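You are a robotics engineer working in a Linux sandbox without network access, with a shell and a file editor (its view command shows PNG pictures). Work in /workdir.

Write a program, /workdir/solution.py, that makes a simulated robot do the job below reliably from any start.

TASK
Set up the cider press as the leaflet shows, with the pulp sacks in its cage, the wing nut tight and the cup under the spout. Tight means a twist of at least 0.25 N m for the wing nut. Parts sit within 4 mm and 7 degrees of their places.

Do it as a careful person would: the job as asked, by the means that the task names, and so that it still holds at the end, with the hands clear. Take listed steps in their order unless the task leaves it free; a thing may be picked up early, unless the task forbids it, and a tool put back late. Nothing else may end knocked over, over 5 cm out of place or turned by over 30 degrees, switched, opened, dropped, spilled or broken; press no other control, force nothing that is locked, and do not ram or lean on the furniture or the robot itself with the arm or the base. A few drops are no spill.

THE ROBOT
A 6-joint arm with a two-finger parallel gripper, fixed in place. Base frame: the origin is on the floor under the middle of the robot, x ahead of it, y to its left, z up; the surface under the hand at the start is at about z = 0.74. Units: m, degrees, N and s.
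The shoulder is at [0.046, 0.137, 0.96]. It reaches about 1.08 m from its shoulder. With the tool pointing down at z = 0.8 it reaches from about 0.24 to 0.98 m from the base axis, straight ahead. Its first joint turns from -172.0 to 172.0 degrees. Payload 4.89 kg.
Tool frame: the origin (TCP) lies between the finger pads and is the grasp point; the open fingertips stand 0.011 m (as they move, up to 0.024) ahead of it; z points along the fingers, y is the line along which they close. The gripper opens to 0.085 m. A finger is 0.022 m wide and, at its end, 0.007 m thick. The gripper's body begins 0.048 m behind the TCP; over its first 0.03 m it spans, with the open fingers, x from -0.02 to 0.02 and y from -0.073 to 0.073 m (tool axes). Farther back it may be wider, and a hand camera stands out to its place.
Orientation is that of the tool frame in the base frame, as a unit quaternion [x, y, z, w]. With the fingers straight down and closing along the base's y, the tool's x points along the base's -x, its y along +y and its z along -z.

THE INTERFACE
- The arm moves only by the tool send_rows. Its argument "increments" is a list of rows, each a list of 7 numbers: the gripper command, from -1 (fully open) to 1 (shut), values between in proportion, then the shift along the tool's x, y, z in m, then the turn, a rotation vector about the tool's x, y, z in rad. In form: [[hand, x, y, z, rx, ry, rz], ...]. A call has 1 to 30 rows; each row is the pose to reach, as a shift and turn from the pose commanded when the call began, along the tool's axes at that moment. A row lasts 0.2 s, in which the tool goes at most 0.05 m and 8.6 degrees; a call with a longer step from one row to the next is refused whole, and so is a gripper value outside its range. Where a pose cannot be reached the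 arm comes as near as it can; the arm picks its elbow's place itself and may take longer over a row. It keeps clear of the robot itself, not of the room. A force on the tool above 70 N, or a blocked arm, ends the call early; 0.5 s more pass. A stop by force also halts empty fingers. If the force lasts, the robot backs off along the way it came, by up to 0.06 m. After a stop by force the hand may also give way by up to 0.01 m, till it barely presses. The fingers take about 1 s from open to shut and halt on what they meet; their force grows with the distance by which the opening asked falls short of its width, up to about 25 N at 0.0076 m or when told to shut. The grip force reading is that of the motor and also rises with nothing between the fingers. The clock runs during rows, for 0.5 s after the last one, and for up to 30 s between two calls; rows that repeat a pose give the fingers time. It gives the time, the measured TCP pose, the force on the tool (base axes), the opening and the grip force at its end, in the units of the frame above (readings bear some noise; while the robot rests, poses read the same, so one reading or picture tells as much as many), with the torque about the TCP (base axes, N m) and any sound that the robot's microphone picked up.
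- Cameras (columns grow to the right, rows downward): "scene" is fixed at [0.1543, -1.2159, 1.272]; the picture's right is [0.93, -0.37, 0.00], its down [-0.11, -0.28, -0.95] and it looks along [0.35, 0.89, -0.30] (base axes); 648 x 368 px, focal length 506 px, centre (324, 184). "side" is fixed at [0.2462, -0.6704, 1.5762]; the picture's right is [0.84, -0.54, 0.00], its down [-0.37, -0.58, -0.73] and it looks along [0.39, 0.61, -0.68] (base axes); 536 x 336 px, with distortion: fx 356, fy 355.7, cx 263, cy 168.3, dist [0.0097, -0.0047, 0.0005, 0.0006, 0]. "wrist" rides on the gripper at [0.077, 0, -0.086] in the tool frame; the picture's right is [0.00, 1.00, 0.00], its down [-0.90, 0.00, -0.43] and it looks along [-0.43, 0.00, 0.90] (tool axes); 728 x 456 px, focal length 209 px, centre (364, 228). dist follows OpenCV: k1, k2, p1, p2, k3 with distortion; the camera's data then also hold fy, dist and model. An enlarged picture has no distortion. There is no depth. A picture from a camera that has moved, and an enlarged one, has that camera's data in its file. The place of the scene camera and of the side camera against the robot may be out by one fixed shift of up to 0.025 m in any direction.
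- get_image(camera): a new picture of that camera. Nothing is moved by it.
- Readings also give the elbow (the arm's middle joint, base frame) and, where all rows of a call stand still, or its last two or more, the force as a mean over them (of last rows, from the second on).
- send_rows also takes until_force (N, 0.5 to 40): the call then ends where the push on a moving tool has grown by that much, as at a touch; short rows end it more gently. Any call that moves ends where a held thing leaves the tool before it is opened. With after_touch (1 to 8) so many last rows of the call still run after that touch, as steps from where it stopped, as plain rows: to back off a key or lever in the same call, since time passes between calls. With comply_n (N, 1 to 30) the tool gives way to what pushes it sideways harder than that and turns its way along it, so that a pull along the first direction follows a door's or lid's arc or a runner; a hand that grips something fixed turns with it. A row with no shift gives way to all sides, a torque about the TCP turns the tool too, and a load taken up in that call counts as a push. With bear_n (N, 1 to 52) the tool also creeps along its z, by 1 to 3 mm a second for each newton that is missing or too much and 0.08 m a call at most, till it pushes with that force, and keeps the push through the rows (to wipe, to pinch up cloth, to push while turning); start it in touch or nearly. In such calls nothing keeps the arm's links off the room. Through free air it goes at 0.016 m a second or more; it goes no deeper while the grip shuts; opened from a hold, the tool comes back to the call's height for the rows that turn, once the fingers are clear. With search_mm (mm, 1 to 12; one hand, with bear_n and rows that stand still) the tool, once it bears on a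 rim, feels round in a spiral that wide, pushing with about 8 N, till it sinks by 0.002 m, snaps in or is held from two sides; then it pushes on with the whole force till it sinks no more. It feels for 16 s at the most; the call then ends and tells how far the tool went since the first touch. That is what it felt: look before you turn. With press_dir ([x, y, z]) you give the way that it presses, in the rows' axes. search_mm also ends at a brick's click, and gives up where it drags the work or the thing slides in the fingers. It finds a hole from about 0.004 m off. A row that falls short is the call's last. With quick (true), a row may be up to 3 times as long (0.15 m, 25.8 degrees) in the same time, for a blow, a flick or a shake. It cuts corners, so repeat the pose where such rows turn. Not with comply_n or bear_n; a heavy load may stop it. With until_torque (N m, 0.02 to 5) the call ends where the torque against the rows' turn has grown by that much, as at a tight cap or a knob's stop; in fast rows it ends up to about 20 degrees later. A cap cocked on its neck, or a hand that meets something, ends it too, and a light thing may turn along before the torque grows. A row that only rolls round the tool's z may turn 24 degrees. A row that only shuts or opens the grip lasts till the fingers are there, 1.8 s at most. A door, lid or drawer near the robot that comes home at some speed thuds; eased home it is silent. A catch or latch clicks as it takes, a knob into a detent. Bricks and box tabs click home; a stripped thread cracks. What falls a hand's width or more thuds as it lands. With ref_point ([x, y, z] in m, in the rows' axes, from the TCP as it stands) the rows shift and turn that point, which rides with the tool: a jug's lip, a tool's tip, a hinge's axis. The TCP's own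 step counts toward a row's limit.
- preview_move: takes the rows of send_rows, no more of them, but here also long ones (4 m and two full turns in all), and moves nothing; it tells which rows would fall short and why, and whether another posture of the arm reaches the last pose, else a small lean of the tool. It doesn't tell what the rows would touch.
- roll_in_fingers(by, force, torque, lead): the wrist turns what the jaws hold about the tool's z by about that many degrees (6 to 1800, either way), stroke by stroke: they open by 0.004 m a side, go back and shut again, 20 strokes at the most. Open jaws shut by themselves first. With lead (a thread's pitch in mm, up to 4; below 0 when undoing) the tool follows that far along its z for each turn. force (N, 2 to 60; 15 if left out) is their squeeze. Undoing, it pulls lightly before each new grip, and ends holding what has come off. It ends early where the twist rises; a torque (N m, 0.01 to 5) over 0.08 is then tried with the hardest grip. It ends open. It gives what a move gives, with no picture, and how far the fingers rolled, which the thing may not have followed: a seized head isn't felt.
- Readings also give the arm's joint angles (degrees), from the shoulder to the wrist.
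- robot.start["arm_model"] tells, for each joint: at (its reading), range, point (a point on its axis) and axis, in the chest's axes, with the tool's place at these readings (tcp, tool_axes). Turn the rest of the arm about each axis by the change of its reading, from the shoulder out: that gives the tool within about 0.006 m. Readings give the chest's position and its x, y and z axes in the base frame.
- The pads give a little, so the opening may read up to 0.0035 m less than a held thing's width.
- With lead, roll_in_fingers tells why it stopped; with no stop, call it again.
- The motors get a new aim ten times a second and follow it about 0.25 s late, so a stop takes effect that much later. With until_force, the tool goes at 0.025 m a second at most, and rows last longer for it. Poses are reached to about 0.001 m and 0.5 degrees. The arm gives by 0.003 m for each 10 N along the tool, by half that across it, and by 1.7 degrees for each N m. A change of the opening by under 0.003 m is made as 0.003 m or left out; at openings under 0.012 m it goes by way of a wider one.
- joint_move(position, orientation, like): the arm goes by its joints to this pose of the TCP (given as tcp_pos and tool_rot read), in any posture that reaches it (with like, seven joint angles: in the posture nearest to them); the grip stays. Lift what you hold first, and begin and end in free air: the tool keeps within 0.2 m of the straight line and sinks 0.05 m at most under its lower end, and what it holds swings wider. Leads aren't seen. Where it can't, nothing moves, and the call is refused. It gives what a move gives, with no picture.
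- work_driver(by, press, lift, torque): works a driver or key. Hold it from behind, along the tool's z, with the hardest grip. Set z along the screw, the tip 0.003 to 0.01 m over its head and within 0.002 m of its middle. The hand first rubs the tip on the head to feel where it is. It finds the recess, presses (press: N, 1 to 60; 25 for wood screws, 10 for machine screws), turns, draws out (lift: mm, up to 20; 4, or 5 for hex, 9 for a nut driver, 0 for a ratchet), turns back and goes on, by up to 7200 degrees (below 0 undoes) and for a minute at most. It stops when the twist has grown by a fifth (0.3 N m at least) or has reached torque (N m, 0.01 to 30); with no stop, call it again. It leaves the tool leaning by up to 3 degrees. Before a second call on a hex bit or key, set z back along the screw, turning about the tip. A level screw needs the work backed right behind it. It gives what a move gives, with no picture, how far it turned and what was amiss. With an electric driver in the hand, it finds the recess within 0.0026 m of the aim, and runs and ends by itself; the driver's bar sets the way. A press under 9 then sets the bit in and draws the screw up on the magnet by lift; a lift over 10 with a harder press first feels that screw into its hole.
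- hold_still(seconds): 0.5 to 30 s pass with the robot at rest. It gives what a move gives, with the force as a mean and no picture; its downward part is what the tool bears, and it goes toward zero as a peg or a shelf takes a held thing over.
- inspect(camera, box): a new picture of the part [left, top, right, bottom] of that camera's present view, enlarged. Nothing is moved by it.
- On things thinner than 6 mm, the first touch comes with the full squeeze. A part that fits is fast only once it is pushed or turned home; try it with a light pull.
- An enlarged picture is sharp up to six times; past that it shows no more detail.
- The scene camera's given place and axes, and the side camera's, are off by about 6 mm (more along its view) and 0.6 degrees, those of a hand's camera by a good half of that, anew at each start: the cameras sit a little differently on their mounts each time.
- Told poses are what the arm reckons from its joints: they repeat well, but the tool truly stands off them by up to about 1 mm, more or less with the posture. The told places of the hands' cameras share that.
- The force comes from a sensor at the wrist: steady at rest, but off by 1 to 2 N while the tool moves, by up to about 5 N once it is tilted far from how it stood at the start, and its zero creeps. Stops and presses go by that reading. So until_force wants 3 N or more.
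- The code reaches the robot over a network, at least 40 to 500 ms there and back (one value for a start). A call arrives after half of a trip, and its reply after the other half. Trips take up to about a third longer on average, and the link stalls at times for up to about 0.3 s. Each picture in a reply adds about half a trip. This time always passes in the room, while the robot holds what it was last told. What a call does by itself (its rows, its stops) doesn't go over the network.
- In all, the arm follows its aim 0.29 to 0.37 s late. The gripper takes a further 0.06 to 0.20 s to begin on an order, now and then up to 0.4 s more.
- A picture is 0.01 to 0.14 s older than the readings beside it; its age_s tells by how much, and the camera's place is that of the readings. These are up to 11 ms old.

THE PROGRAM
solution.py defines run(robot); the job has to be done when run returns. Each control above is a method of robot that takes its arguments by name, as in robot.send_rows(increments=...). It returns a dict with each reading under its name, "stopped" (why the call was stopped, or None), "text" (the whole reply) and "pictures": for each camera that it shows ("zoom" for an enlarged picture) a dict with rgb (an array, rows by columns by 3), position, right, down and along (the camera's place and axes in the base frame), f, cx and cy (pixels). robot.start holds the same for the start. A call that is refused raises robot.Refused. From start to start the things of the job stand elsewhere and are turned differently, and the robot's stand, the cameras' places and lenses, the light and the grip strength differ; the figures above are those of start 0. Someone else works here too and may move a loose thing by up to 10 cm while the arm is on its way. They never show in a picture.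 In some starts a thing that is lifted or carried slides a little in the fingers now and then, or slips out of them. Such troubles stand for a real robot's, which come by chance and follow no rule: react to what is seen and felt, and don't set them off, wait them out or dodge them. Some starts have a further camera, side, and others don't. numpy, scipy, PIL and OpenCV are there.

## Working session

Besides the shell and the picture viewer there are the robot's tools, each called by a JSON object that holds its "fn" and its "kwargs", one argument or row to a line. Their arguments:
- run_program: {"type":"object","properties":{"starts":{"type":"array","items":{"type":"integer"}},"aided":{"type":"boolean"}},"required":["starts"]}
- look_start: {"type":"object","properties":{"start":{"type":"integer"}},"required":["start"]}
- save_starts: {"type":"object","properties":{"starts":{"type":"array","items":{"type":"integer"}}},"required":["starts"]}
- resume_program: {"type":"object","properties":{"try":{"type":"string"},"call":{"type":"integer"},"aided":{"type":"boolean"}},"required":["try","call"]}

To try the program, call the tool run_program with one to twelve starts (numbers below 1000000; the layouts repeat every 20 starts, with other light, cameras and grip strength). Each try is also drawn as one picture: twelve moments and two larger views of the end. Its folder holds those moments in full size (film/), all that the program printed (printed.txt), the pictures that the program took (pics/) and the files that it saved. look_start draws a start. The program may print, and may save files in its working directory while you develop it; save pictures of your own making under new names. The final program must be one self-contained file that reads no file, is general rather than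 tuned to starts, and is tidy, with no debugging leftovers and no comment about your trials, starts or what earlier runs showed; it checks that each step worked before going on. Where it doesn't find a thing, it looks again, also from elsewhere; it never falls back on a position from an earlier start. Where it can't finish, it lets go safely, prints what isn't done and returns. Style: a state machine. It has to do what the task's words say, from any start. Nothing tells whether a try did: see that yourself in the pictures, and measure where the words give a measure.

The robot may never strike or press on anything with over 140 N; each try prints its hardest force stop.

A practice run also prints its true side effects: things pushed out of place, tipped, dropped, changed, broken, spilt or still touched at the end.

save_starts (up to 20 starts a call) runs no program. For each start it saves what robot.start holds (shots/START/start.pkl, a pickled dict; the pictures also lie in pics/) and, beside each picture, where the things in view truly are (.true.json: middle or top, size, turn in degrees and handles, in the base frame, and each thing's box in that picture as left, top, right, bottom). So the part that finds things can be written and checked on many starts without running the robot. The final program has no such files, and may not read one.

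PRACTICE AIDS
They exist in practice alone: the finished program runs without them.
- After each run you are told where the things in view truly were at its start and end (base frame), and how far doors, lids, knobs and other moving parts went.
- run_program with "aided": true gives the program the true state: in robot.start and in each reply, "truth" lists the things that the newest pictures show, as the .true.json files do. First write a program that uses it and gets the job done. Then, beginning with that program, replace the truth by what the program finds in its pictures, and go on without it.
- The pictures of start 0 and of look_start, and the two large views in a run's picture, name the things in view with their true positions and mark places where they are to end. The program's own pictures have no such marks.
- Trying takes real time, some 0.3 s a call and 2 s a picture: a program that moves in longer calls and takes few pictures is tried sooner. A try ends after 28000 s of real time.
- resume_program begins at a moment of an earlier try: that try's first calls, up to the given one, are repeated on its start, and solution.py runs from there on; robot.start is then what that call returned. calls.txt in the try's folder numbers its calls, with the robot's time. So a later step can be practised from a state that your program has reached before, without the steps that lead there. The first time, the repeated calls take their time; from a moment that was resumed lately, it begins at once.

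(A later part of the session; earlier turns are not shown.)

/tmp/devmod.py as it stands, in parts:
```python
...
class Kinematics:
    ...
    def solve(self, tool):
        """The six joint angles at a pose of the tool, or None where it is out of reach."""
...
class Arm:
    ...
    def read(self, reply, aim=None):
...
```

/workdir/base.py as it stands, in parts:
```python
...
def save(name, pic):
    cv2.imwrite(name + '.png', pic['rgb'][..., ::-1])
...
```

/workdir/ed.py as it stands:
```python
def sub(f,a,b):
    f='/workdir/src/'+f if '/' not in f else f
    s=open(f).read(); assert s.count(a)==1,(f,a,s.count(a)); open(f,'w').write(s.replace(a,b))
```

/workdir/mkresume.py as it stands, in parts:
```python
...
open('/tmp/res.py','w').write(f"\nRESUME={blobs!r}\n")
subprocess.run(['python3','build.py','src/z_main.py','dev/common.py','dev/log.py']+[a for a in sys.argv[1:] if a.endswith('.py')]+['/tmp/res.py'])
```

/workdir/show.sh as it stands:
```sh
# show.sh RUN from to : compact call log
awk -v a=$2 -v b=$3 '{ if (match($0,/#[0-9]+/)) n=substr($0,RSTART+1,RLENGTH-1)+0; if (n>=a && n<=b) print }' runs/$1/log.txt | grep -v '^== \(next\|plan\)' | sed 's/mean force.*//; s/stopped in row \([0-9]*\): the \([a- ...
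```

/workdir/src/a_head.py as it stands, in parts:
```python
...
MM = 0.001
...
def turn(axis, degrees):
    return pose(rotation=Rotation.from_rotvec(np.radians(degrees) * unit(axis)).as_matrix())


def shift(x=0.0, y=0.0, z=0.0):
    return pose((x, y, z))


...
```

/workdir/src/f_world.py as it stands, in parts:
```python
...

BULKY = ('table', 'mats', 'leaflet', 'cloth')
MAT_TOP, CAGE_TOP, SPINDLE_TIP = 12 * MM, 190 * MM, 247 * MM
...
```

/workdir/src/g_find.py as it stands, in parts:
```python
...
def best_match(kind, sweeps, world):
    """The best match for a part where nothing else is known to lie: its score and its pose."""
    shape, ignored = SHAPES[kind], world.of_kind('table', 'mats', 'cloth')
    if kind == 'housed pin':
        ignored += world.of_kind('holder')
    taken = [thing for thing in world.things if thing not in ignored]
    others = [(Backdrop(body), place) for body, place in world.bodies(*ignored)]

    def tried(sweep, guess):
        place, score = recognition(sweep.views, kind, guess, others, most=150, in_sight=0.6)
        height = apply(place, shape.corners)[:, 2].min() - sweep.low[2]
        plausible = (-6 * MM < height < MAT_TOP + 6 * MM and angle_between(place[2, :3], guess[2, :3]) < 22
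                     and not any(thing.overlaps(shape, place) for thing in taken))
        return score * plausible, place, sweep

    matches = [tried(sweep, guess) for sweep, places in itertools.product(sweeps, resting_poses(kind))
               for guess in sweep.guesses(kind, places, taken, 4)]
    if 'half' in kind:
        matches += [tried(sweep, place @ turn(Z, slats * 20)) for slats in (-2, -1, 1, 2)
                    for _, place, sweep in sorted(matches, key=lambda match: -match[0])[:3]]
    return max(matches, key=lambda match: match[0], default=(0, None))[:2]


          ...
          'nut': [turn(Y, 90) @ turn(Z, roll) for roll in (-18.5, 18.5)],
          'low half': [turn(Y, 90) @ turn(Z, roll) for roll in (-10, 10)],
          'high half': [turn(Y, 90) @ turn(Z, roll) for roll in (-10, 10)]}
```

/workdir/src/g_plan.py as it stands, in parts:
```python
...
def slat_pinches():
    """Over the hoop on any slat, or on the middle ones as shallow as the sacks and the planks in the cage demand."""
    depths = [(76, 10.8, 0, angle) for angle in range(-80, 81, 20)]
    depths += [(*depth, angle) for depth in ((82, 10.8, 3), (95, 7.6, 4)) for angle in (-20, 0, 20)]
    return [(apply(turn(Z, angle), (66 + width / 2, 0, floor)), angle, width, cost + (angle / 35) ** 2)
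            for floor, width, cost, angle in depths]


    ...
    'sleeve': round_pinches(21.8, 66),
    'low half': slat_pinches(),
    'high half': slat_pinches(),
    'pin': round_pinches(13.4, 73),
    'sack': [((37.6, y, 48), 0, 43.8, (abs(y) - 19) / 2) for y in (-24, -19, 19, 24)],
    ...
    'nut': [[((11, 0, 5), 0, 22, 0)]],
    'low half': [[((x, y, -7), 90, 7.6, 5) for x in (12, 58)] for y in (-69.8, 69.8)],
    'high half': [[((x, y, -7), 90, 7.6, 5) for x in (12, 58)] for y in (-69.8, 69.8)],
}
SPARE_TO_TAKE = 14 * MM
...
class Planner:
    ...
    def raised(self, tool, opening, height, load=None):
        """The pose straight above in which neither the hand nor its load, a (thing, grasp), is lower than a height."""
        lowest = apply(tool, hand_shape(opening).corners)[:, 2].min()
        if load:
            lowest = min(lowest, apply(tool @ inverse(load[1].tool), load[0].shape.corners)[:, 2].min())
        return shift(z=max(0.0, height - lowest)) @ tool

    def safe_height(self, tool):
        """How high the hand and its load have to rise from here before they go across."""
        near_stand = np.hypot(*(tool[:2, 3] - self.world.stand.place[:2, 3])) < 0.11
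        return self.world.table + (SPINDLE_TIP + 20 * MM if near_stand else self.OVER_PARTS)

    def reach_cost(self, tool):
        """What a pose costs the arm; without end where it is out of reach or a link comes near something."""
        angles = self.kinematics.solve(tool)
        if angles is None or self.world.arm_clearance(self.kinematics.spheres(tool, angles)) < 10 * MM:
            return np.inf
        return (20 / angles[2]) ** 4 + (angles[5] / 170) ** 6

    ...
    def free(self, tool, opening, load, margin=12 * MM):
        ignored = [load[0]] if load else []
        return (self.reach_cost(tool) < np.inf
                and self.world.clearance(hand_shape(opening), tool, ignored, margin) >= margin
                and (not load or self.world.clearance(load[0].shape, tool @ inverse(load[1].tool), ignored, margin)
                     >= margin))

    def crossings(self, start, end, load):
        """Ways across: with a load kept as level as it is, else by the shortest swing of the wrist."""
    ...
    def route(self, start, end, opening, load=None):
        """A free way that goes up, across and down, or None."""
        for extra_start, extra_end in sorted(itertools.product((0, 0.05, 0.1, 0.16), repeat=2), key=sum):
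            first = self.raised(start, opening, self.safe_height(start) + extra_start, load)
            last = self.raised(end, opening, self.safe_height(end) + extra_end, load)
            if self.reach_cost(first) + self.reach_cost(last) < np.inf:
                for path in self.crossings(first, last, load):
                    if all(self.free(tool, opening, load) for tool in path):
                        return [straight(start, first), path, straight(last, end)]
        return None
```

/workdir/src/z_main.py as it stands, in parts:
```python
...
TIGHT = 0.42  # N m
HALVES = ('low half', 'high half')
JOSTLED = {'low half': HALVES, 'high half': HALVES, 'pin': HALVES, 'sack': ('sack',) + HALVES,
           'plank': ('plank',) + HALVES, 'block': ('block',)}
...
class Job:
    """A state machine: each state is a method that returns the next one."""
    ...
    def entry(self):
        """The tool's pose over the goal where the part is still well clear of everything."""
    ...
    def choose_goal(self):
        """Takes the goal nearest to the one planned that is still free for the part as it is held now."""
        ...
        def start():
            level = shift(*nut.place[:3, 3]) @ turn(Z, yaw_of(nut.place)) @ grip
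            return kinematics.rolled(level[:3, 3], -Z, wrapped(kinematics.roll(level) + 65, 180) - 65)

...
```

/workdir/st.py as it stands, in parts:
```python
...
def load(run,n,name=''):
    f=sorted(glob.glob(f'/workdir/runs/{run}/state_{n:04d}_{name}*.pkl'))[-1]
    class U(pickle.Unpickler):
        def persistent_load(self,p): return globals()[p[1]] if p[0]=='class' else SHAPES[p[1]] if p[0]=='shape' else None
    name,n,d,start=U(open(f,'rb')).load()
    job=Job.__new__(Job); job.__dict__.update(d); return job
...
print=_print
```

```bash
cd /workdir; sh show.sh 033_start72 216 360 170 | grep -v 'send[0-9]* p\[.*gap85' | head -90
```

```text
== locate low-eyed cage half #216 t385
 #218 t390 send20 p[874.6 393.9 957.7] F[0.1 0.8 1.9] gap84.8 g0 
> fit#222 low half x2 0.47 moved [0.3 0.6 0.4] 0deg | truth d[-0.3 0.5 0.7] yaw 5 tilt 90/90
== take low-eyed cage half #222 t393
> grasp lean 20/20 at [-7.1 72.1 5.8] Shifting
 #224 t402 send3 p[797.2 534.3 892.3] F[ 0. -1.3 -0.1] gap22.1 g0 
 #225 t403 send1 {F6} p[797.5 534.2 881.7] F[-0.1 -0.7 0.1] gap22.1 g0 
> fit#226 low half x1 0.43 moved [0.1 0.1 0.8] 0deg | truth d[-0.2 0.7 1.5] yaw 5 tilt 90/90
> fit#226 low half x3 0.48 moved [ 0. -0.1 0.5] 0deg | truth d[-0.2 0.4 1.2] yaw 5 tilt 90/90
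 #227 t405 send1 p[797.5 534.5 866.8] F[ 0.1 -0.5 0.7] gap21.8 g0 
 #228 t408 send13 {F5} p[797.9 533.6 830.4] F[-0.2 0.2 0.8] gap22.1 g0 
 #229 t410 send1 p[798.2 533.6 830.3] F[-0.3 0.5 0.9] gap0.0 g31 
>>! low-eyed cage half: the fingers have not closed on the part
== recover low-eyed cage half #229 t410
 #230 t412 send1 p[798.1 533.7 830.4] F[-0.1 0. 0.9] gap6.1 g0 
 #231 t416 send15 {F12} p[798. 533.8 901.9] F[0.1 0. 0.3] gap6.1 g0 
== recheck_stand low-eyed cage half #231 t416
== locate low-eyed cage half #237 t425
> fit#243 low half x2 0.11 NO moved [-1.1 -2.1 -1.7] 8deg | truth d[-5.2 1.4 1.2] yaw -1 tilt 90/90
== search low-eyed cage half #243 t430
> found low half[844, 462, 783]/90
== locate low-eyed cage half #252 t440
> fit#258 low half x2 0.50 moved [ 0.5 0.3 -0.3] 0deg | truth d[ 0.1 -0.3 0.9] yaw -5 tilt 91/90
== take low-eyed cage half #258 t454
> grasp lean 25/25 at [-7.1 72.1 5.8] Shifting
 #260 t462 send3 p[794.5 534.2 901.4] F[-0.1 -1.3 -0.2] gap21.8 g0 
 #261 t463 send1 {F6} p[794.5 534.5 881.8] F[-1.1 -0.8 -0.6] gap21.8 g0 
> fit#262 low half x1 0.42 moved [0. 0.4 0.3] 1deg | truth d[0.1 0.1 1.3] yaw -6 tilt 90/90
> fit#262 low half x3 0.50 moved [-0.1 -0. 0.1] 0deg | truth d[-0.1 -0.4 1. ] yaw -5 tilt 90/90
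 #263 t465 send1 p[794.8 534.7 866.7] F[ 0. -1.3 -1.3] gap21.8 g0 
 #264 t469 send17 {F5} p[793.9 535. 816.3] F[-0.4 -0.8 0. ] gap21.8 g0 
 #265 t471 send1 p[793.8 535. 816.3] F[-0.3 -0.6 0.3] gap9.9 g39 
 #266 t477 send27 {F12} p[794.4 535. 949.5] F[-0.6 -0.3 -3.5] gap9.9 g38 
> hold#267 0.49 [-0.4 -0.1 -0.3] [-1. 0. 1.] 0.49 [-0.3 -0.1 -0.6] [-1. 0. 1.] gap 9.9 prior | truth d[-0.6 0.3 1.6] yaw -6 tilt 91/90
== carry low-eyed cage half #267 t477
>>! low-eyed cage half: there is no free way
== recover low-eyed cage half #267 t477
== carry low-eyed cage half #267 t477
 #269 t481 send2 {F6} p[795. 535. 900.4] F[-0.3 -0.8 -2.3] gap9.9 g38 
> hold#270 0.47 [-0.2 0. -0.1] [-0. -0. -0.] 0.47 [-0.5 -0. 0.7] [-0. 0. -0.] gap 9.9 prior | truth d[-0.1 -0. 2.3] yaw -5 tilt 90/90
== set_down low-eyed cage half #270 t481
 #271 t482 send1 {F6} p[795. 535. 900.5] F[-0.4 -0.9 -2.3] gap9.9 g38 
 #272 t483 send1 {F8} p[793.8 534.2 899.8] F[-0.4 -0.7 -2.3] gap9.9 g39 
 #273 t490 send30 {F4} p[794.3 534.9 826.2] F[-0.4 -0.1 -2.1] gap9.9 g38 
 #274 t493 send12 {F4} p[794.3 534.5 816.6] F[-0.4 -0.1 -1.2] gap9.9 g38 STOP 11 force
> lower#274 4.2 F[-0.4 -0.1 -1.2]
== release low-eyed cage half #274 t493
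 #275 t495 send1 p[794.3 534.5 816.8] F[-0.2 0.2 -0.2] gap14.1 g0 
 #276 t497 send1 {F8} p[794.2 534.4 846.5] F[ 0.3 -1. -1.5] gap14.1 g0 
== recheck_stand low-eyed cage half #276 t497
== locate low-eyed cage half #284 t510
> fit#290 low half x2 0.49 moved [ 0.6 -0.5 -0.6] 1deg | truth d[-0. 0.2 0.9] yaw -6 tilt 90/90
== take low-eyed cage half #290 t515
> grasp lean 24/24 at [-7.1 72.1 5.8] Shifting
 #292 t524 send3 p[794.8 533.9 900.8] F[-0.7 -1.1 -0.6] gap22.1 g0 
 #293 t525 send1 {F6} p[795.7 533.4 880.8] F[-0.1 -0.3 -1.2] gap22.1 g0 
> fit#294 low half x1 0.44 moved [ 0. 0.3 -0. ] 1deg | truth d[-0. 0.5 0.9] yaw -6 tilt 90/90
> fit#294 low half x3 0.50 moved [-0. -0. 0.] 0deg | truth d[-0. 0.2 1. ] yaw -5 tilt 90/90
 #295 t527 send1 p[794.9 533.8 865.7] F[-0.3 -0.7 -0.2] gap22.1 g0 
 #296 t531 send17 {F5} p[794.7 533.4 817. ] F[ 0.2 -0.6 0.2] gap22.1 g0 
 #297 t533 send1 p[794.7 533.5 817. ] F[ 0.6 -0.4 0.4] gap9.9 g39 
 #298 t539 send27 {F12} p[795.2 534.2 950.7] F[-0.2 0.3 -2.6] gap9.6 g39 
> hold#299 0.46 [-0.6 -0. -0.4] [-0. 0. 1.] 0.47 [-0.1 -0.1 -0.9] [-1. -0. 1.] gap 9.6 prior | truth d[-1.3 0.6 1.4] yaw -6 tilt 91/90
== carry low-eyed cage half #299 t539
>>! low-eyed cage half: there is no free way
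== recover low-eyed cage half #299 t539
== carry low-eyed cage half #299 t539
 #301 t543 send2 {F6} p[795.9 533.8 900.8] F[-0.8 -0.9 -2.4] gap9.6 g39 
> hold#302 0.49 [ 0.2 -0.2 -0.1] [-1. -0. 0.] 0.48 [ 0.5 -0.1 -0.4] [-1. -0. 0.] gap 9.6 prior | truth d[0.1 0.7 2.1] yaw -6 tilt 91/90
== set_down low-eyed cage half #302 t543
 #303 t544 send1 {F6} p[795.8 533.8 900.8] F[-0.5 -1. -2.2] gap9.6 g39 
 #304 t546 send1 {F8} p[794.8 534.4 901.2] F[-0.7 -0.7 -2.4] gap9.6 g39 
 #305 t552 send30 {F4} p[795.5 534.2 826.5] F[-0.6 -0.8 -1.4] gap9.6 g38 
 #306 t556 send12 {F4} p[795.3 533.9 817.1] F[-1. -0.6 -1.5] gap9.6 g40 STOP 12 force
> lower#306 4.1 F[-1. -0.6 -1.5]
== release low-eyed cage half #306 t556
 #307 t558 send1 p[795.2 534.1 817.2] F[-1.2 -0.5 -0.5] gap14.1 g0 
 #308 t560 send1 {F8} p[795.5 534.1 847.1] F[-0.1 -0.1 -1.2] gap14.1 g0 
== recheck_stand low-eyed cage half #308 t560
== locate low-eyed cage half #315 t571
> fit#321 low half x2 0.47 moved [ 0.7 -0.4 -0.6] 1deg | truth d[-0.2 -0.3 1. ] yaw -5 tilt 90/90
== take low-eyed cage half #321 t576
> grasp lean 24/24 at [-7.1 72.1 5.8] Shifting
 #323 t584 send3 p[796.4 533.4 901. ] F[-0.3 -1.2 -0.1] gap22.1 g0 
 #324 t586 send1 {F6} p[796.2 532.9 881.3] F[ 0. -0.3 -0.5] gap22.1 g0 
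> fit#325 low half x1 0.45 moved [ 0. 0.6 -0.2] 1deg | truth d[-0.1 0.2 0.8] yaw -6 tilt 90/90
> fit#325 low half x3 0.49 moved [-0. 0. -0.2] 0deg | truth d[-0.2 -0.3 0.8] yaw -5 tilt 90/90
 #326 t588 send1 p[796.3 533. 865.5] F[-0.1 -0.9 -0.7] gap22.1 g0 
 #327 t592 send17 {F5} p[795.9 534.3 816.8] F[-1.3 0.2 0.3] gap22.1 g1 
 #328 t593 send1 p[795.9 534.2 816.9] F[-1.4 -0.7 -0.1] gap0.0 g30 
```

```bash
cd /workdir && export OMP_NUM_THREADS=1 && cat > t2.py <<'E'
exec(open('st.py').read())
job=load('033_start72',267,'carry'); j=Job.__new__(Job); j.__dict__.update(job.__dict__)
p=j.planner; j.choose_goal(); end=j.entry(); start=j.arm.aim; op=j.arm.opening; load_=j.load
print('start',start[:3,3]/MM,p.kinematics.solve(start),'end',end[:3,3]/MM,p.kinematics.solve(end),type(j.errand).__name__)
for es,ee in sorted(itertools.product((0, 0.05, 0.1, 0.16), repeat=2), key=sum):
    first = p.raised(start, op, p.safe_height(start) + es, load_); last = p.raised(end, op, p.safe_height(end) + ee, load_)
    c=p.reach_cost(first),p.reach_cost(last); out=[]
    if sum(c)<np.inf:
        for path in p.crossings(first,last,load_):
            out.append(''.join('R' if p.reach_cost(t)==np.inf else '.' if p.free(t,op,load_) else 'x' for t in path))
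    print(es,ee,np.round(c,1),out)
E
timeout 300 python3 -u t2.py; python3 -c "
from PIL import Image
ims=[Image.open(f) for f in ('runs/033_start72/hold_0267.jpg','runs/033_start72/fit_0325_1.jpg')]
o=Image.new('RGB',(sum(i.size[0] for i in ims),ims[0].size[1]));x=0
for i in ims:o.paste(i,(x,0));x+=i.size[0]
o.save('/tmp/a.png')"
```

```text
start [794.2 534.9 949.6] [ 33.4  62.1  29.1 102.  112.4  24.2] end [794.4 534.8 900.4] [ 33.4  63.   34.5 108.4 112.5  24.3] PuttingBack
0 0 [0.2 0.2] ['.', '.']
0 0.05 [0.2 0.9] ['..', '..']
0.05 0 [0.9 0.2] ['..', '..']
0 0.1 [0.2 inf] []
0.05 0.05 [0.9 0.9] ['.', '.']
0.1 0 [inf 0.2] []
0.05 0.1 [0.9 inf] []
0.1 0.05 [inf 0.9] []
0 0.16 [0.2 inf] []
0.16 0 [inf 0.2] []
0.1 0.1 [inf inf] []
0.05 0.16 [0.9 inf] []
0.16 0.05 [inf 0.9] []
0.1 0.16 [inf inf] []
0.16 0.1 [inf inf] []
0.16 0.16 [inf inf] []
```

View /tmp/a.png

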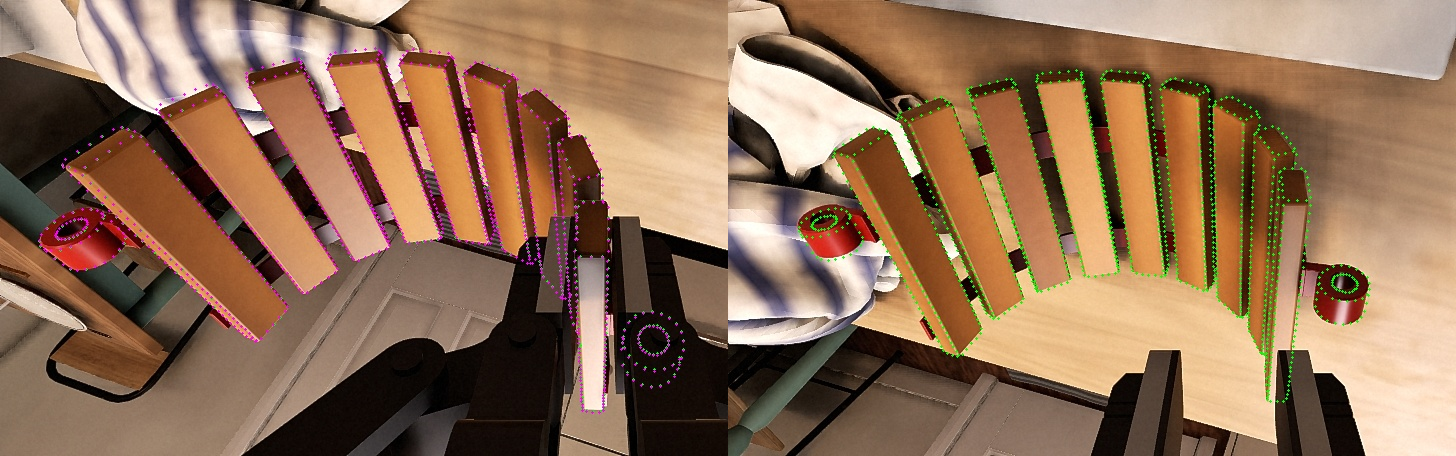

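```bash
cd /workdir && export OMP_NUM_THREADS=1 && cat > e1.py <<'E'
from ed import sub
sub('g_plan.py','''    'low half': [[((x, y, -7), 90, 7.6, 5) for x in (12, 58)] for y in (-69.8, 69.8)],
    'high half': [[((x, y, -7), 90, 7.6, 5) for x in (12, 58)] for y in (-69.8, 69.8)],
''','''    **dict.fromkeys(HALVES, [[((8, y, -12), 90, 7.6, 6), ((58, y, -12), 90, 7.6, 4)] for y in (-69.8, 69.8)]),
''')
sub('g_plan.py','''    'low half': slat_pinches(),
    'high half': slat_pinches(),
''','''    **dict.fromkeys(HALVES, slat_pinches()),
''')
sub('g_find.py','''          'low half': [turn(Y, 90) @ turn(Z, roll) for roll in (-10, 10)],
          'high half': [turn(Y, 90) @ turn(Z, roll) for roll in (-10, 10)]}''','''          **dict.fromkeys(HALVES, [turn(Y, 90) @ turn(Z, roll) for roll in (-10, 10)])}''')
sub('g_find.py',"    if 'half' in kind:","    if kind in HALVES:")
sub('z_main.py',"HALVES = ('low half', 'high half')\n","")
sub('f_world.py',"BULKY = (","HALVES = ('low half', 'high half')\nBULKY = (")
sub('g_plan.py','''        """A free way that goes up, across and down, or None."""
        for extra_start, extra_end in sorted(itertools.product((0, 0.05, 0.1, 0.16), repeat=2), key=sum):
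''','''        """A free way that goes up, across and down, or None. If need be, it arches upward and toward the robot."""
        extras = sorted(itertools.product((0, 0.05, 0.1, 0.16), repeat=2), key=sum)
        for arch, (extra_start, extra_end) in itertools.product((0, 0.08, 0.16), extras):
''')
sub('g_plan.py','''                    if all(self.free(tool, opening, load) for tool in path):
''','''                    bulges = arch * np.sin(np.linspace(0, np.pi, len(path) + 1)[1:])
                    path = [shift(-bulge, 0, bulge) @ tool for bulge, tool in zip(bulges, path)]
                    if all(self.free(tool, opening, load) for tool in path):
''')
E
python3 e1.py; python3 mkresume.py 032_start72:216:locate 032_start77:399:locate dev/exp3.py
```

```text
runs/032_start72/state_0216_locate.pkl (385.0, 0.6678999999999999, 0.4594, 1.0295)
runs/032_start77/state_0399_locate.pkl (727.0, 0.6895, 0.3911, 1.0301)
```

{"fn": "resume_program", "kwargs": {
  "try": "032_start72",
  "call": 216,
  "aided": true
}}

```text
start 72: the program ran to its end; ended at 2596 s after 1234 calls; force stops 0; side effects: cp nut was dropped, not set down; cp sleeve was dropped, not set down; cp cage low was dropped, not set down; picture: runs/034_start72/film.png
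truly, at the start (base frame, m): cider press stand middle [0.614, 0.101, 0.863], turned -93.0 degrees; drain disc middle [0.705, -0.11, 0.764], turned -90.0 degrees; spindle sleeve middle [0.715, 0.328, 0.794], turned 175.0 degrees; low eyed cage half middle [0.718, 0.457, 0.802], turned -87.0 degrees; high eyed cage half middle [0.601, 0.452, 0.802], turned -87.0 degrees; cage pin middle [0.757, 0.278, 0.798], turned -87.0 degrees; apple pulp sack middle [0.466, 0.551, 0.787], turned -35.0 degrees; half moon plank middle [0.564, -0.112, 0.767], turned -90.0 degrees; pressing block middle [0.484, -0.112, 0.765], turned 0.0 degrees; cage pin middle [0.707, 0.275, 0.798], turned -87.0 degrees; apple pulp sack middle [0.481, 0.29, 0.787], turned 178.0 degrees; half moon plank middle [0.564, -0.278, 0.767], turned -90.0 degrees; pressing block middle [0.412, -0.336, 0.753], turned -153.0 degrees; thrust plate middle [0.73, -0.28, 0.763], turned -90.0 degrees; cider cup middle [0.598, 0.301, 0.776], turned 177.0 degrees; wing nut middle [0.64, -0.28, 0.768], turned -90.0 degrees
truly, at the end (base frame, m): cider press stand middle [0.614, 0.101, 0.863], turned -93.0 degrees; drain disc middle [0.645, 0.1, 0.842], turned -63.0 degrees; spindle sleeve middle [0.646, 0.099, 0.896], turned 109.0 degrees; low eyed cage half middle [0.678, 0.097, 0.88], turned -92.0 degrees; high eyed cage half middle [0.611, 0.102, 0.88], turned 87.0 degrees; cage pin middle [0.641, 0.013, 0.898], turned 0.0 degrees; apple pulp sack middle [0.607, 0.102, 0.873], turned 84.0 degrees; half moon plank middle [0.613, 0.1, 0.923], turned 87.0 degrees; pressing block middle [0.646, 0.125, 0.935], turned 87.0 degrees; cage pin middle [0.649, 0.186, 0.898], turned -123.0 degrees; apple pulp sack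 middle [0.684, 0.098, 0.873], turned -90.0 degrees; half moon plank middle [0.677, 0.097, 0.923], turned -93.0 degrees; pressing block middle [0.642, 0.073, 0.935], turned -93.0 degrees; thrust plate middle [0.646, 0.099, 0.959], turned -71.0 degrees; cider cup middle [0.515, 0.105, 0.781], turned 146.0 degrees; wing nut middle [0.646, 0.099, 0.986], turned -157.0 degrees
left cage pin: DROP 137
left cage pin: DROP 107
far plank: the stand has been moved
wing nut: the part has been moved
wing nut: DROP 97
wing nut: DROP 129
wing nut: DROP 107
cup: DROP 99
cup: there is no free viewpoint
cup: there is no free viewpoint
cup: there is no free viewpoint
cup: there is no free viewpoint
cup: there is no free viewpoint
cup: there is no free viewpoint
cup: there is no free viewpoint
cup: there is no free viewpoint
cup: there is no free viewpoint
Not done: the cup is not in place
```

```bash
cd /workdir; grep -n '>>\|grasp lean' runs/034_start72/log.txt | cut -c1-120; n=$(grep -n 'cup: DROP' runs/034_start72/log.txt | cut -d: -f1); tail -n +$n runs/034_start72/log.txt | sed 's/ T\[[^]]*\]//; s/   */ /g' | cut -c1-170 | head -90
```

```text
7:>  grasp lean 20/20 at [-2.2 71.3  1.8] Shifting
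41:>  grasp lean 51/40 at [  0.3 -70.8  72. ] Parking
79:>  grasp lean 10/10 at [ 71.4   3.2 101.8] CageStep
114:>> low-eyed cage half: miss 0.49 TRUE [-0.2 -2.6  0. ] yaw 0 tilt 0 t584
122:>  grasp lean 10/10 at [ 71.4   3.2 101.8] CageStep
159:>> high-eyed cage half: miss 0.29 TRUE [-1.6  0.9  0. ] yaw 0 tilt 0 t652
161:>> low-eyed cage half: miss 0.48 TRUE [-0.2 -2.6  0. ] yaw 0 tilt 0 t652
169:>  grasp lean 9/8 at [-10.6   0.   98.4] PinStep
179:>>! left cage pin: DROP 137
191:>  grasp lean 11/8 at [-10.6   0.   98.4] PinStep
201:>>! left cage pin: DROP 107
213:>  grasp lean 16/8 at [-10.6   0.   98.4] PinStep
265:>> left cage pin: miss 0.53 TRUE [ 0.1 -1.   0.3] yaw 0 tilt 0 t796
267:>> high-eyed cage half: miss 0.32 TRUE [-1.5 -0.1  0. ] yaw -1 tilt 0 t796
269:>> low-eyed cage half: miss 0.42 TRUE [-0.3 -1.6  0. ] yaw -1 tilt 0 t796
277:>  grasp lean 9/8 at [-10.6   0.   98.4] PinStep
308:>> right cage pin: miss 1.02 TRUE [-2.8 -1.8  0.3] yaw 0 tilt 1 t854
311:>  grasp lean 11/8 at [-10.6  -0.   98.4] PinStep
333:>> right cage pin: miss 1.24 TRUE [-1.8 -2.7  0.3] yaw 0 tilt 1 t887
336:>  grasp lean 10/8 at [-10.6  -0.   98.4] PinStep
358:>> right cage pin: miss 0.05 TRUE [-2.9 -0.8  0.3] yaw 0 tilt 0 t920
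360:>> high-eyed cage half: miss 0.39 TRUE [-2.5 -1.2  0. ] yaw -1 tilt 0 t920
362:>> low-eyed cage half: miss 0.54 TRUE [ 0.7 -1.5  0. ] yaw -1 tilt 0 t920
370:>  grasp lean 20/30 at [ 37.6 -24.5  72.4] SackStep
402:>> far pulp sack: miss 0.71 TRUE [-2.6 -0.4  0. ] yaw 5 tilt 0 t980
420:>> far pulp sack: miss 0.53 TRUE [ 1.4 -0.2  0. ] yaw 0 tilt 0 t1020
422:>> high-eyed cage half: miss 0.45 TRUE [-2.5 -1.2  0. ] yaw -1 tilt 0 t1020
424:>> low-eyed cage half: miss 0.68 TRUE [ 0.7 -1.5  0. ] yaw -2 tilt 0 t1020
431:>> low-eyed cage half: miss 0.66 TRUE [ 0.7 -1.5  0. ] yaw -2 tilt 0 t1026
433:>> high-eyed cage half: miss 0.38 TRUE [-2.5 -1.2  0. ] yaw -1 tilt 0 t1026
441:>  grasp lean 20/30 at [37.6 24.5 72.4] SackStep
473:>> near pulp sack: miss 2.26 TRUE [-0.8  9.7  0. ] yaw -6 tilt 0 t1092
491:>> near pulp sack: miss 0.36 TRUE [-1.3  0.6  0. ] yaw -3 tilt 0 t1132
493:>> high-eyed cage half: miss 0.30 TRUE [-1.6  0.9  0. ] yaw -1 tilt 0 t1132
495:>> far pulp sack: miss 0.43 TRUE [-0.6  0.7  0. ] yaw 3 tilt 0 t1132
497:>> low-eyed cage half: miss 0.64 TRUE [ 0.7 -1.5  0. ] yaw -2 tilt 0 t1132
506:>  grasp lean 0/0 at [42.2  0.  40.3] Step
517:>> FAKE stand move
523:>>! far plank: the stand has been moved
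550:>  grasp lean 0/0 at [42.2  0.  40.3] Step
582:>> far plank: miss 0.18 TRUE [-1.8 -0.7  0. ] yaw 0 tilt 0 t1260
584:>> high-eyed cage half: miss 0.36 TRUE [-1.6  0.9  0. ] yaw -1 tilt 0 t1260
586:>> low-eyed cage half: miss 0.75 TRUE [ 0.7 -1.5  0. ] yaw -2 tilt 0 t1260
594:>> low-eyed cage half: miss 0.71 TRUE [ 0.7 -1.5  0. ] yaw -2 tilt 0 t1266
597:>  grasp lean 50/50 at [ 60.8 -37.  119. ] CageStep
619:>> low-eyed cage half: miss 0.78 TRUE [-1.3 -0.6  0. ] yaw 1 tilt 0 t1300
622:>  grasp lean 50/50 at [ 60.8  37.  119. ] CageStep
644:>> low-eyed cage half: miss 1.22 TRUE [-2.4  0.3  0. ] yaw -2 tilt 0 t1333
647:>  grasp lean 50/50 at [ 60.8 -37.  119. ] CageStep
669:>> low-eyed cage half: miss 0.69 TRUE [-1.3 -0.6  0. ] yaw 1 tilt 0 t1366
671:>> high-eyed cage half: miss 0.31 TRUE [-2.6  0.8  0. ] yaw 0 tilt 0 t1366
680:>  grasp lean 0/0 at [42.2 -0.  40.3] Step
714:>> near plank: miss 0.21 TRUE [-1.  -1.1  0. ] yaw 0 tilt 0 t1433
716:>> high-eyed cage half: miss 0.28 TRUE [-2.6  0.8  0. ] yaw 0 tilt 0 t1433
718:>> far plank: miss 0.23 TRUE [-1.8 -0.7  0. ] yaw 0 tilt 0 t1433
720:>> low-eyed cage half: miss 0.67 TRUE [-1.3 -0.6  0. ] yaw 1 tilt 0 t1433
728:>  grasp lean 10/10 at [-23.1   0.   42.9] Step
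760:>> left block: miss 0.34 TRUE [-1.8 -0.8  0.1] yaw 0 tilt 0 t1491
768:>  grasp lean 30/30 at [28.9 -0.  43.7] Step
799:>> right block: miss 0.51 TRUE [-3.  -1.1  0.1] yaw 0 tilt 0 t1549
801:>> left block: miss 0.33 TRUE [-1.8 -0.8  0.1] yaw 0 tilt 0 t1549
809:>  grasp lean 0/0 at [-0.  -0.  31.9] Step
841:>> thrust plate: miss 0.14 TRUE [-0.4 -0.3  0.1] yaw 0 tilt 0 t1604
849:>  grasp lean 0/0 at [-0.   0.  28.4] Step
853:>>! wing nut: the part has been moved
877:>  grasp lean 0/0 at [-0.  -0.  28.4] Step
888:>>! wing nut: DROP 97
912:>  grasp lean 0/0 at [-0.  -0.  28.4] Step
923:>>! wing nut: DROP 129
946:>  grasp lean 0/0 at [-0.   0.  28.4] Step
957:>>! wing nut: DROP 107
981:>  grasp lean 6/55 at [-32.6  -1.4  11. ] Parking
1015:>  grasp lean 0/0 at [-0.   0.  28.4] Step
1053:>> wing nut: miss 0.16 TRUE [-0.4 -0.3  0.3] yaw 0 tilt 0 t1959
1229:>  grasp lean 10/10 at [-2.6  0.  48.5] Step
1240:>>! cup: DROP 99
1263:>  grasp lean 40/46 at [-12.1   0.   44.6] Parking
1299:>  grasp lean 10/10 at [-1.3  2.2 48.5] Step
1331:>>! cup: there is no free viewpoint
1339:>>! cup: there is no free viewpoint
1347:>>! cup: there is no free viewpoint
1355:>>! cup: there is no free viewpoint
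1363:>>! cup: there is no free viewpoint
1371:>>! cup: there is no free viewpoint
1379:>>! cup: there is no free viewpoint
1387:>>! cup: there is no free viewpoint
1395:>>! cup: there is no free viewpoint
1398:>>! Not done: the cup is not in place
>>! cup: DROP 99
== recover cup #1289 t2348
== recheck_stand cup #1289 t2348
 #1291 t2350 send3 p[594.8 300.6 995.8] F[ 0.1 -0.7 0. ] gap85.1 g0 
 #1292 t2353 send12 p[ 635.5 -23. 1096.3] F[0.3 0.3 0.6] gap85.1 g0 
 #1295 t2358 send16 p[ 635.5 223.9 1095.8] F[-0.9 -2.3 -2.6] gap85.1 g0 
== next_step cup #1296 t2358
== locate cup #1296 t2358
 #1298 t2360 send6 p[633.5 368. 948.4] F[-0.3 -2. -1.5] gap85.1 g0 
 #1301 t2363 send6 p[568.3 299.9 962.7] F[ 0.2 -0.8 0. ] gap85.1 g0 
> fit#1302 cup x2 0.00 NO moved [1.3 3.3 3.1] 11deg | truth d[ 11.7 -56.7 1.4] yaw -1 tilt 1/87
== search cup #1302 t2363
 #1304 t2367 send13 p[498.1 186.5 989. ] F[-0.2 -0.5 0.9] gap85.1 g0 
 #1307 t2370 send8 p[ 549.2 302.5 1029.4] F[-0.7 -2.6 -0.5] gap85.1 g0 
 #1310 t2373 send6 p[ 644.4 231.6 1021.7] F[-0.4 -1.1 -1. ] gap85.1 g0 
> found cup[586, 356, 775]/86
== next_step cup #1311 t2373
== locate cup #1311 t2373
 #1313 t2380 send18 p[637. 291.5 975. ] F[-0.8 -0.8 0.5] gap85.1 g0 
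 #1316 t2384 send12 p[620. 424. 948.8] F[-1.2 -1.8 -2.2] gap85.1 g0 
> fit#1317 cup x2 0.41 moved [0.4 0. 0.8] 0deg | truth d[ 0.1 -0.7 1. ] yaw 1 tilt 86/87
== plan cup #1317 t2384
== take cup #1317 t2384
> grasp lean 40/46 at [-12.1 0. 44.6] Parking
 #1319 t2390 send17 p[580.6 375.4 890.4] F[-0.9 -2.1 -3.8] gap63.4 g0 
 #1320 t2393 send1 {'until_force': 6} p[580.9 375.8 852.7] F[-1.4 -2.4 -3.4] gap63.4 g0 
> fit#1321 cup x1 0.59 moved [-0.4 0.4 -0.7] 0deg | truth d[-0.3 -0.3 0.3] yaw 1 tilt 87/87
> fit#1321 cup x3 0.47 moved [-0.2 0.5 -0.3] 1deg | truth d[-0.1 -0.2 0.8] yaw 1 tilt 86/87
 #1322 t2394 send1 p[580. 376. 837.8] F[-1.2 -1.9 -4.2] gap63.4 g0 
 #1323 t2399 send17 {'until_force': 5} p[580.4 376.1 789.5] F[-1.1 -2.9 -3.6] gap63.4 g0 
 #1324 t2401 send1 p[580.3 376.2 789.6] F[-1.3 -2.9 -3.8] gap51.5 g38 mean force: [-1.3, -2.75, -3.58]
 #1325 t2407 send25 {'until_force': 12} p[580.6 376.3 911.7] F[-1.7 -2.4 -5.2] gap51.5 g38 
> hold#1326 0.44 [-0.7 -0.1 -0.4] [ 0. 0. -0.] 0.44 [-0.8 -0.1 -0.4] [ 0. 0. -0.] gap 51.5 prior | truth d[-0.1 -0.6 1.2] yaw 1 tilt 86/87
== carry cup #1326 t2407
 #1328 t2410 send5 p[ 580.5 376.1 1072.2] F[-2.3 -2.3 -4.2] gap51.5 g38 
 #1329 t2416 send24 p[ 709. -131.7 1079.4] F[-1.2 -0.2 -0.3] gap51.5 g38 
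 #1330 t2417 send4 p[ 708.7 -131.6 919.6] F[-1.1 -1.4 0.6] gap51.5 g38 
 #1331 t2422 send3 {'until_force': 6} p[ 708.7 -131.9 819.9] F[-0.6 -0.6 0.8] gap51.5 g38 
> hold#1332 0.44 [-0.1 0. -0. ] [ 0. -0. -0.] 0.45 [-0.2 -0. 0. ] [ 0. -0. -0.] gap 51.5 prior | truth d[-0.3 0.1 0.8] yaw 0 tilt 0/1
== set_down cup #1332 t2422
 #1333 t2424 send1 {'until_force': 6} p[ 708.4 -132.6 819.7] F[-0.3 -0.7 0. ] gap51.5 g38 
 #1334 t2425 send1 {'until_force': 8} p[ 708.8 -131.5 819.6] F[-0.9 -0.2 0.3] gap51.5 g39 
 #1335 t2430 send24 {'until_force': 4} p[ 708.9 -132. 798. ] F[-1.1 -1. 1.7] gap51.5 g38 stopped in row 22: the force on the tool changed by as much as was asked; the com
> lower#1335 6.9 F[-1.1 -1. 1.7]
== release cup #1335 t2430
 #1336 t2432 send1 p[ 708.9 -132. 798.1] F[-1.3 -1. 1. ] gap55.0 g0 mean force: [-1.13, -0.95, 1.01]
 #1337 t2434 send1 {'until_force': 8} p[ 708.6 -132.1 828. ] F[-1.2 -1.1 0.3] gap55.0 g0 
== recheck_stand cup #1337 t2434
 #1339 t2436 send2 p[ 708.7 -132.1 896. ] F[-0.3 -1.6 0.5] gap85.1 g0 
 #1340 t2438 send10 p[ 635.8 -23.4 1097.1] F[-0.2 -0.2 1.1] gap85.1 g0 
 #1343 t2443 send16 p[ 635.9 223.6 1097.1] F[-1.2 -2.2 -3.7] gap85.1 g0 
== next_step cup #1344 t2443
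== locate cup #1344 t2443
 #1346 t2447 send9 p[ 756.1 -58.4 1003.5] F[-0.7 -1.7 -2.5] gap85.1 g0 
 #1347 t2448 send2 p[755.7 -58. 947.4] F[-1.4 -2.1 -2.6] gap85.1 g0 
 #1350 t2452 send11 p[ 755.4 -192.6 947.2] F[0. 0.2 0.4] gap85.1 g0 
> fit#1351 cup x2 0.60 moved [ 0.5 -0.9 -0.2] 0deg | truth d[-0. -0.3 -1.1] yaw 0 tilt 0/0
== plan cup #1351 t2452
== take cup #1351 t2452
> grasp lean 10/10 at [-1.3 2.2 48.5] Step
 #1353 t2456 send11 p[ 717.5 -125.5 887.3] F[ 0.3 -1.1 -1.7] gap65.3 g0 
 #1354 t2458 send1 {'until_force': 6} p[ 717.3 -125.3 848.7] F[-0.1 -1.2 -0.5] gap65.3 g0 
> fit#1355 cup x1 0.52 moved [ 1.1 -0.4 0.3] 0deg | truth d[ 1. -0.7 -0.9] yaw 0 tilt 1/0
> fit#1355 cup x3 0.54 moved [ 0. -0.1 1.1] 0deg | truth d[ 0. -0.4 -0. ] yaw 0 tilt 0/0
 #1356 t2460 send1 p[ 717.6 -125.3 833.9] F[-0.6 -0.7 0. ] gap65.3 g0 
 #1357 t2463 send12 {'until_force': 5} p[ 718.3 -125.1 800.9] F[-0.1 -2. -1.3] gap65.3 g0 
 #1358 t2466 send1 p[ 718.3 -125.1 801.1] F[-0.2 -2.1 -1.3] gap50.6 g38 mean force: [-0.21, -1.91, -1.09]
 #1359 t2472 send25 {'until_force': 12} p[ 717.8 -125.1 923.2] F[-0.5 -1.1 -1.9] gap50.6 g39 
> hold#1360 0.45 [ 0.2 -0.1 -0. ] [ 0. -0. -0.] 0.47 [ 0.8 -0.1 -1.4] [ 0. -1. -0.] gap 50.6 prior | truth d[ 1.3 -0.7 -0.6] yaw 1 tilt 0/0
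== carry cup #1360 t2472
 #1362 t2475 send10 p[ 487.7 108.4 1081.8] F[ 0.2 -1.1 -0.9] gap50.6 g39 
 #1363 t2477 send4 p[489.2 107.4 922.4] F[-0.8 -0.4 -1.6] gap50.6 g38 
 #1364 t2482 send2 {'until_force': 6} p[488.8 107.9 829. ] F[-0.4 -1.4 -0.9] gap50.6 g38 
> hold#1365 0.35 [ 0. 0. -0.1] [-0. -0. 0.] 0.35 [ 0.6 0. -1.4] [-0. -1. 0.] gap 50.6 prior | truth d[1.3 0.2 0.4] yaw 1 tilt 0/1
> stand 0.33/0.09 [-8. 0.4 -0.2] [ 0. -0. -0.]
== set_down cup #1366 t2482
 #1367 t2484 send1 {'until_force': 6} p[488.9 107.9 828.9] F[-0.2 -1.7 -1.2] gap50.6 g38 
 #1368 t2485 send1 {'until_force': 8} p[488.9 107.9 828.9] F[-0.2 -1.6 -1.1] gap50.6 g38 
 #1369 t2490 send24 {'until_force': 4} p[490. 107.8 805.9] F[ 0.1 -1.2 0.1] gap50.6 g38 stopped in row 23: the force on the tool changed by as much as was asked; the comm
> lower#1369 4.5 F[ 0.1 -1.2 0.1]
== slide cup #1369 t2490
 #1370 t2491 send1 {'until_force': 8} p[489.7 107.8 807.9] F[ 0.6 -0.9 -1.4] gap50.6 g39 
 #1371 t2495 send17 {'until_force': 4} p[513.8 105.6 807.5] F[ 0.2 -0.9 -1. ] gap50.6 g38 
 #1372 t2497 send4 {'until_force': 4} p[514. 105.5 806.1] F[ 0.3 -1.1 -1.1] gap50.6 g38 stopped in row 4: the force on the tool changed by as much as was asked; the comma
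> lower#1372 2.7 F[ 0.3 -1.1 -1.1]
== release cup #1372 t2497
 #1373 t2498 send1 p[514. 105.5 806.1] F[-0.1 -1.3 -1.3] gap57.0 g0 mean force: [0.02, -1.19, -1.23]
 #1374 t2501 send1 {'until_force': 8} p[514.1 106.5 836.3] F[-1.3 -0.8 -0.1] gap57.0 g0 
== locate cup #1374 t2501
 #1376 t2502 send2 p[514. 106.4 896. ] F[ 0.1 -0.7 -0.4] gap84.8 g0 
```

```bash
cd /workdir && ls && ls src dev runs | head -120 && wc -l src/*.py && cat build.py b.sh
```

```text
ana.py
ana2.py
b.sh
base.py
build.py
cal.pkl
data.py
dev
e1.py
ed.py
fallen.pkl
g.py
gt.pkl
lib.py
log.txt
m2.py
meas.pkl
measure.py
mkresume.py
mont.py
pics
runs
sackcases.pkl
sackrect.pkl
sacksets.pkl
shapes_dev.py
shots
show.sh
solution.py
src
src_bak_030
st.py
start0
t1.py
t10.py
t11.py
t12.py
t13.py
t14.py
t15.py
t16.py
t17.py
t18.py
t19.py
t2.py
t3.py
t4.py
t5.py
t6.py
t7.py
t8.py
t9.py
tex.py
tex2.py
tr.py
tri.py
v
dev:
aided.py
common.py
exp1.py
exp2.py
exp3.py
log.py
nut.py
sackdrag.py
sackdrop.py
settle.py
stop1.py
survey.py

runs:
002_start4
003_start4
004_start4
005_start3
006_start0
006_start1
006_start15
006_start5
007_start22
007_start23
007_start26
007_start28
007_start30
007_start31
007_start7
007_start9
008_start32
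008_start33
008_start34
008_start36
008_start37
008_start38
008_start39
009_start1
009_start7
010_start7
011_start1
011_start15
012_start15
012_start7
013_start1
014_start1
015_start1
016_start40
016_start42
017_start40
017_start42
018_start40
019_start41
019_start43
020_start41
020_start43
021_start41
022_start43
022_start45
023_start45
024_start43
025_start45
026_start49
026_start57
026_start58
026_start65
027_start60
027_start63
027_start66
027_start79
028_start60
028_start63
028_start66
028_start79
029_start62
029_start64
030_start68
030_start71
031_start68
031_start71
032_start71
032_start72
032_start77
033_start72
034_start72

src:
a_head.py
b_solid.py
c_hand.py
c_models.py
d_vision.py
e_arm.py
f_world.py
g_find.py
g_plan.py
h_steps.py
z_main.py
    87 src/a_head.py
   123 src/b_solid.py
    34 src/c_hand.py
    96 src/c_models.py
   194 src/d_vision.py
   165 src/e_arm.py
   128 src/f_world.py
   243 src/g_find.py
   184 src/g_plan.py
   201 src/h_steps.py
   611 src/z_main.py
  2066 total
import glob,sys
main=sys.argv[1:] or ['src/z_main.py']
open('solution.py','w').write(''.join(open(f).read() for f in sorted(glob.glob('src/[a-y]_*.py'))+main))
python3 build.py src/z_main.py dev/common.py dev/log.py "$@" && python3 -c "compile(open('solution.py').read(),'s','exec')"
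```

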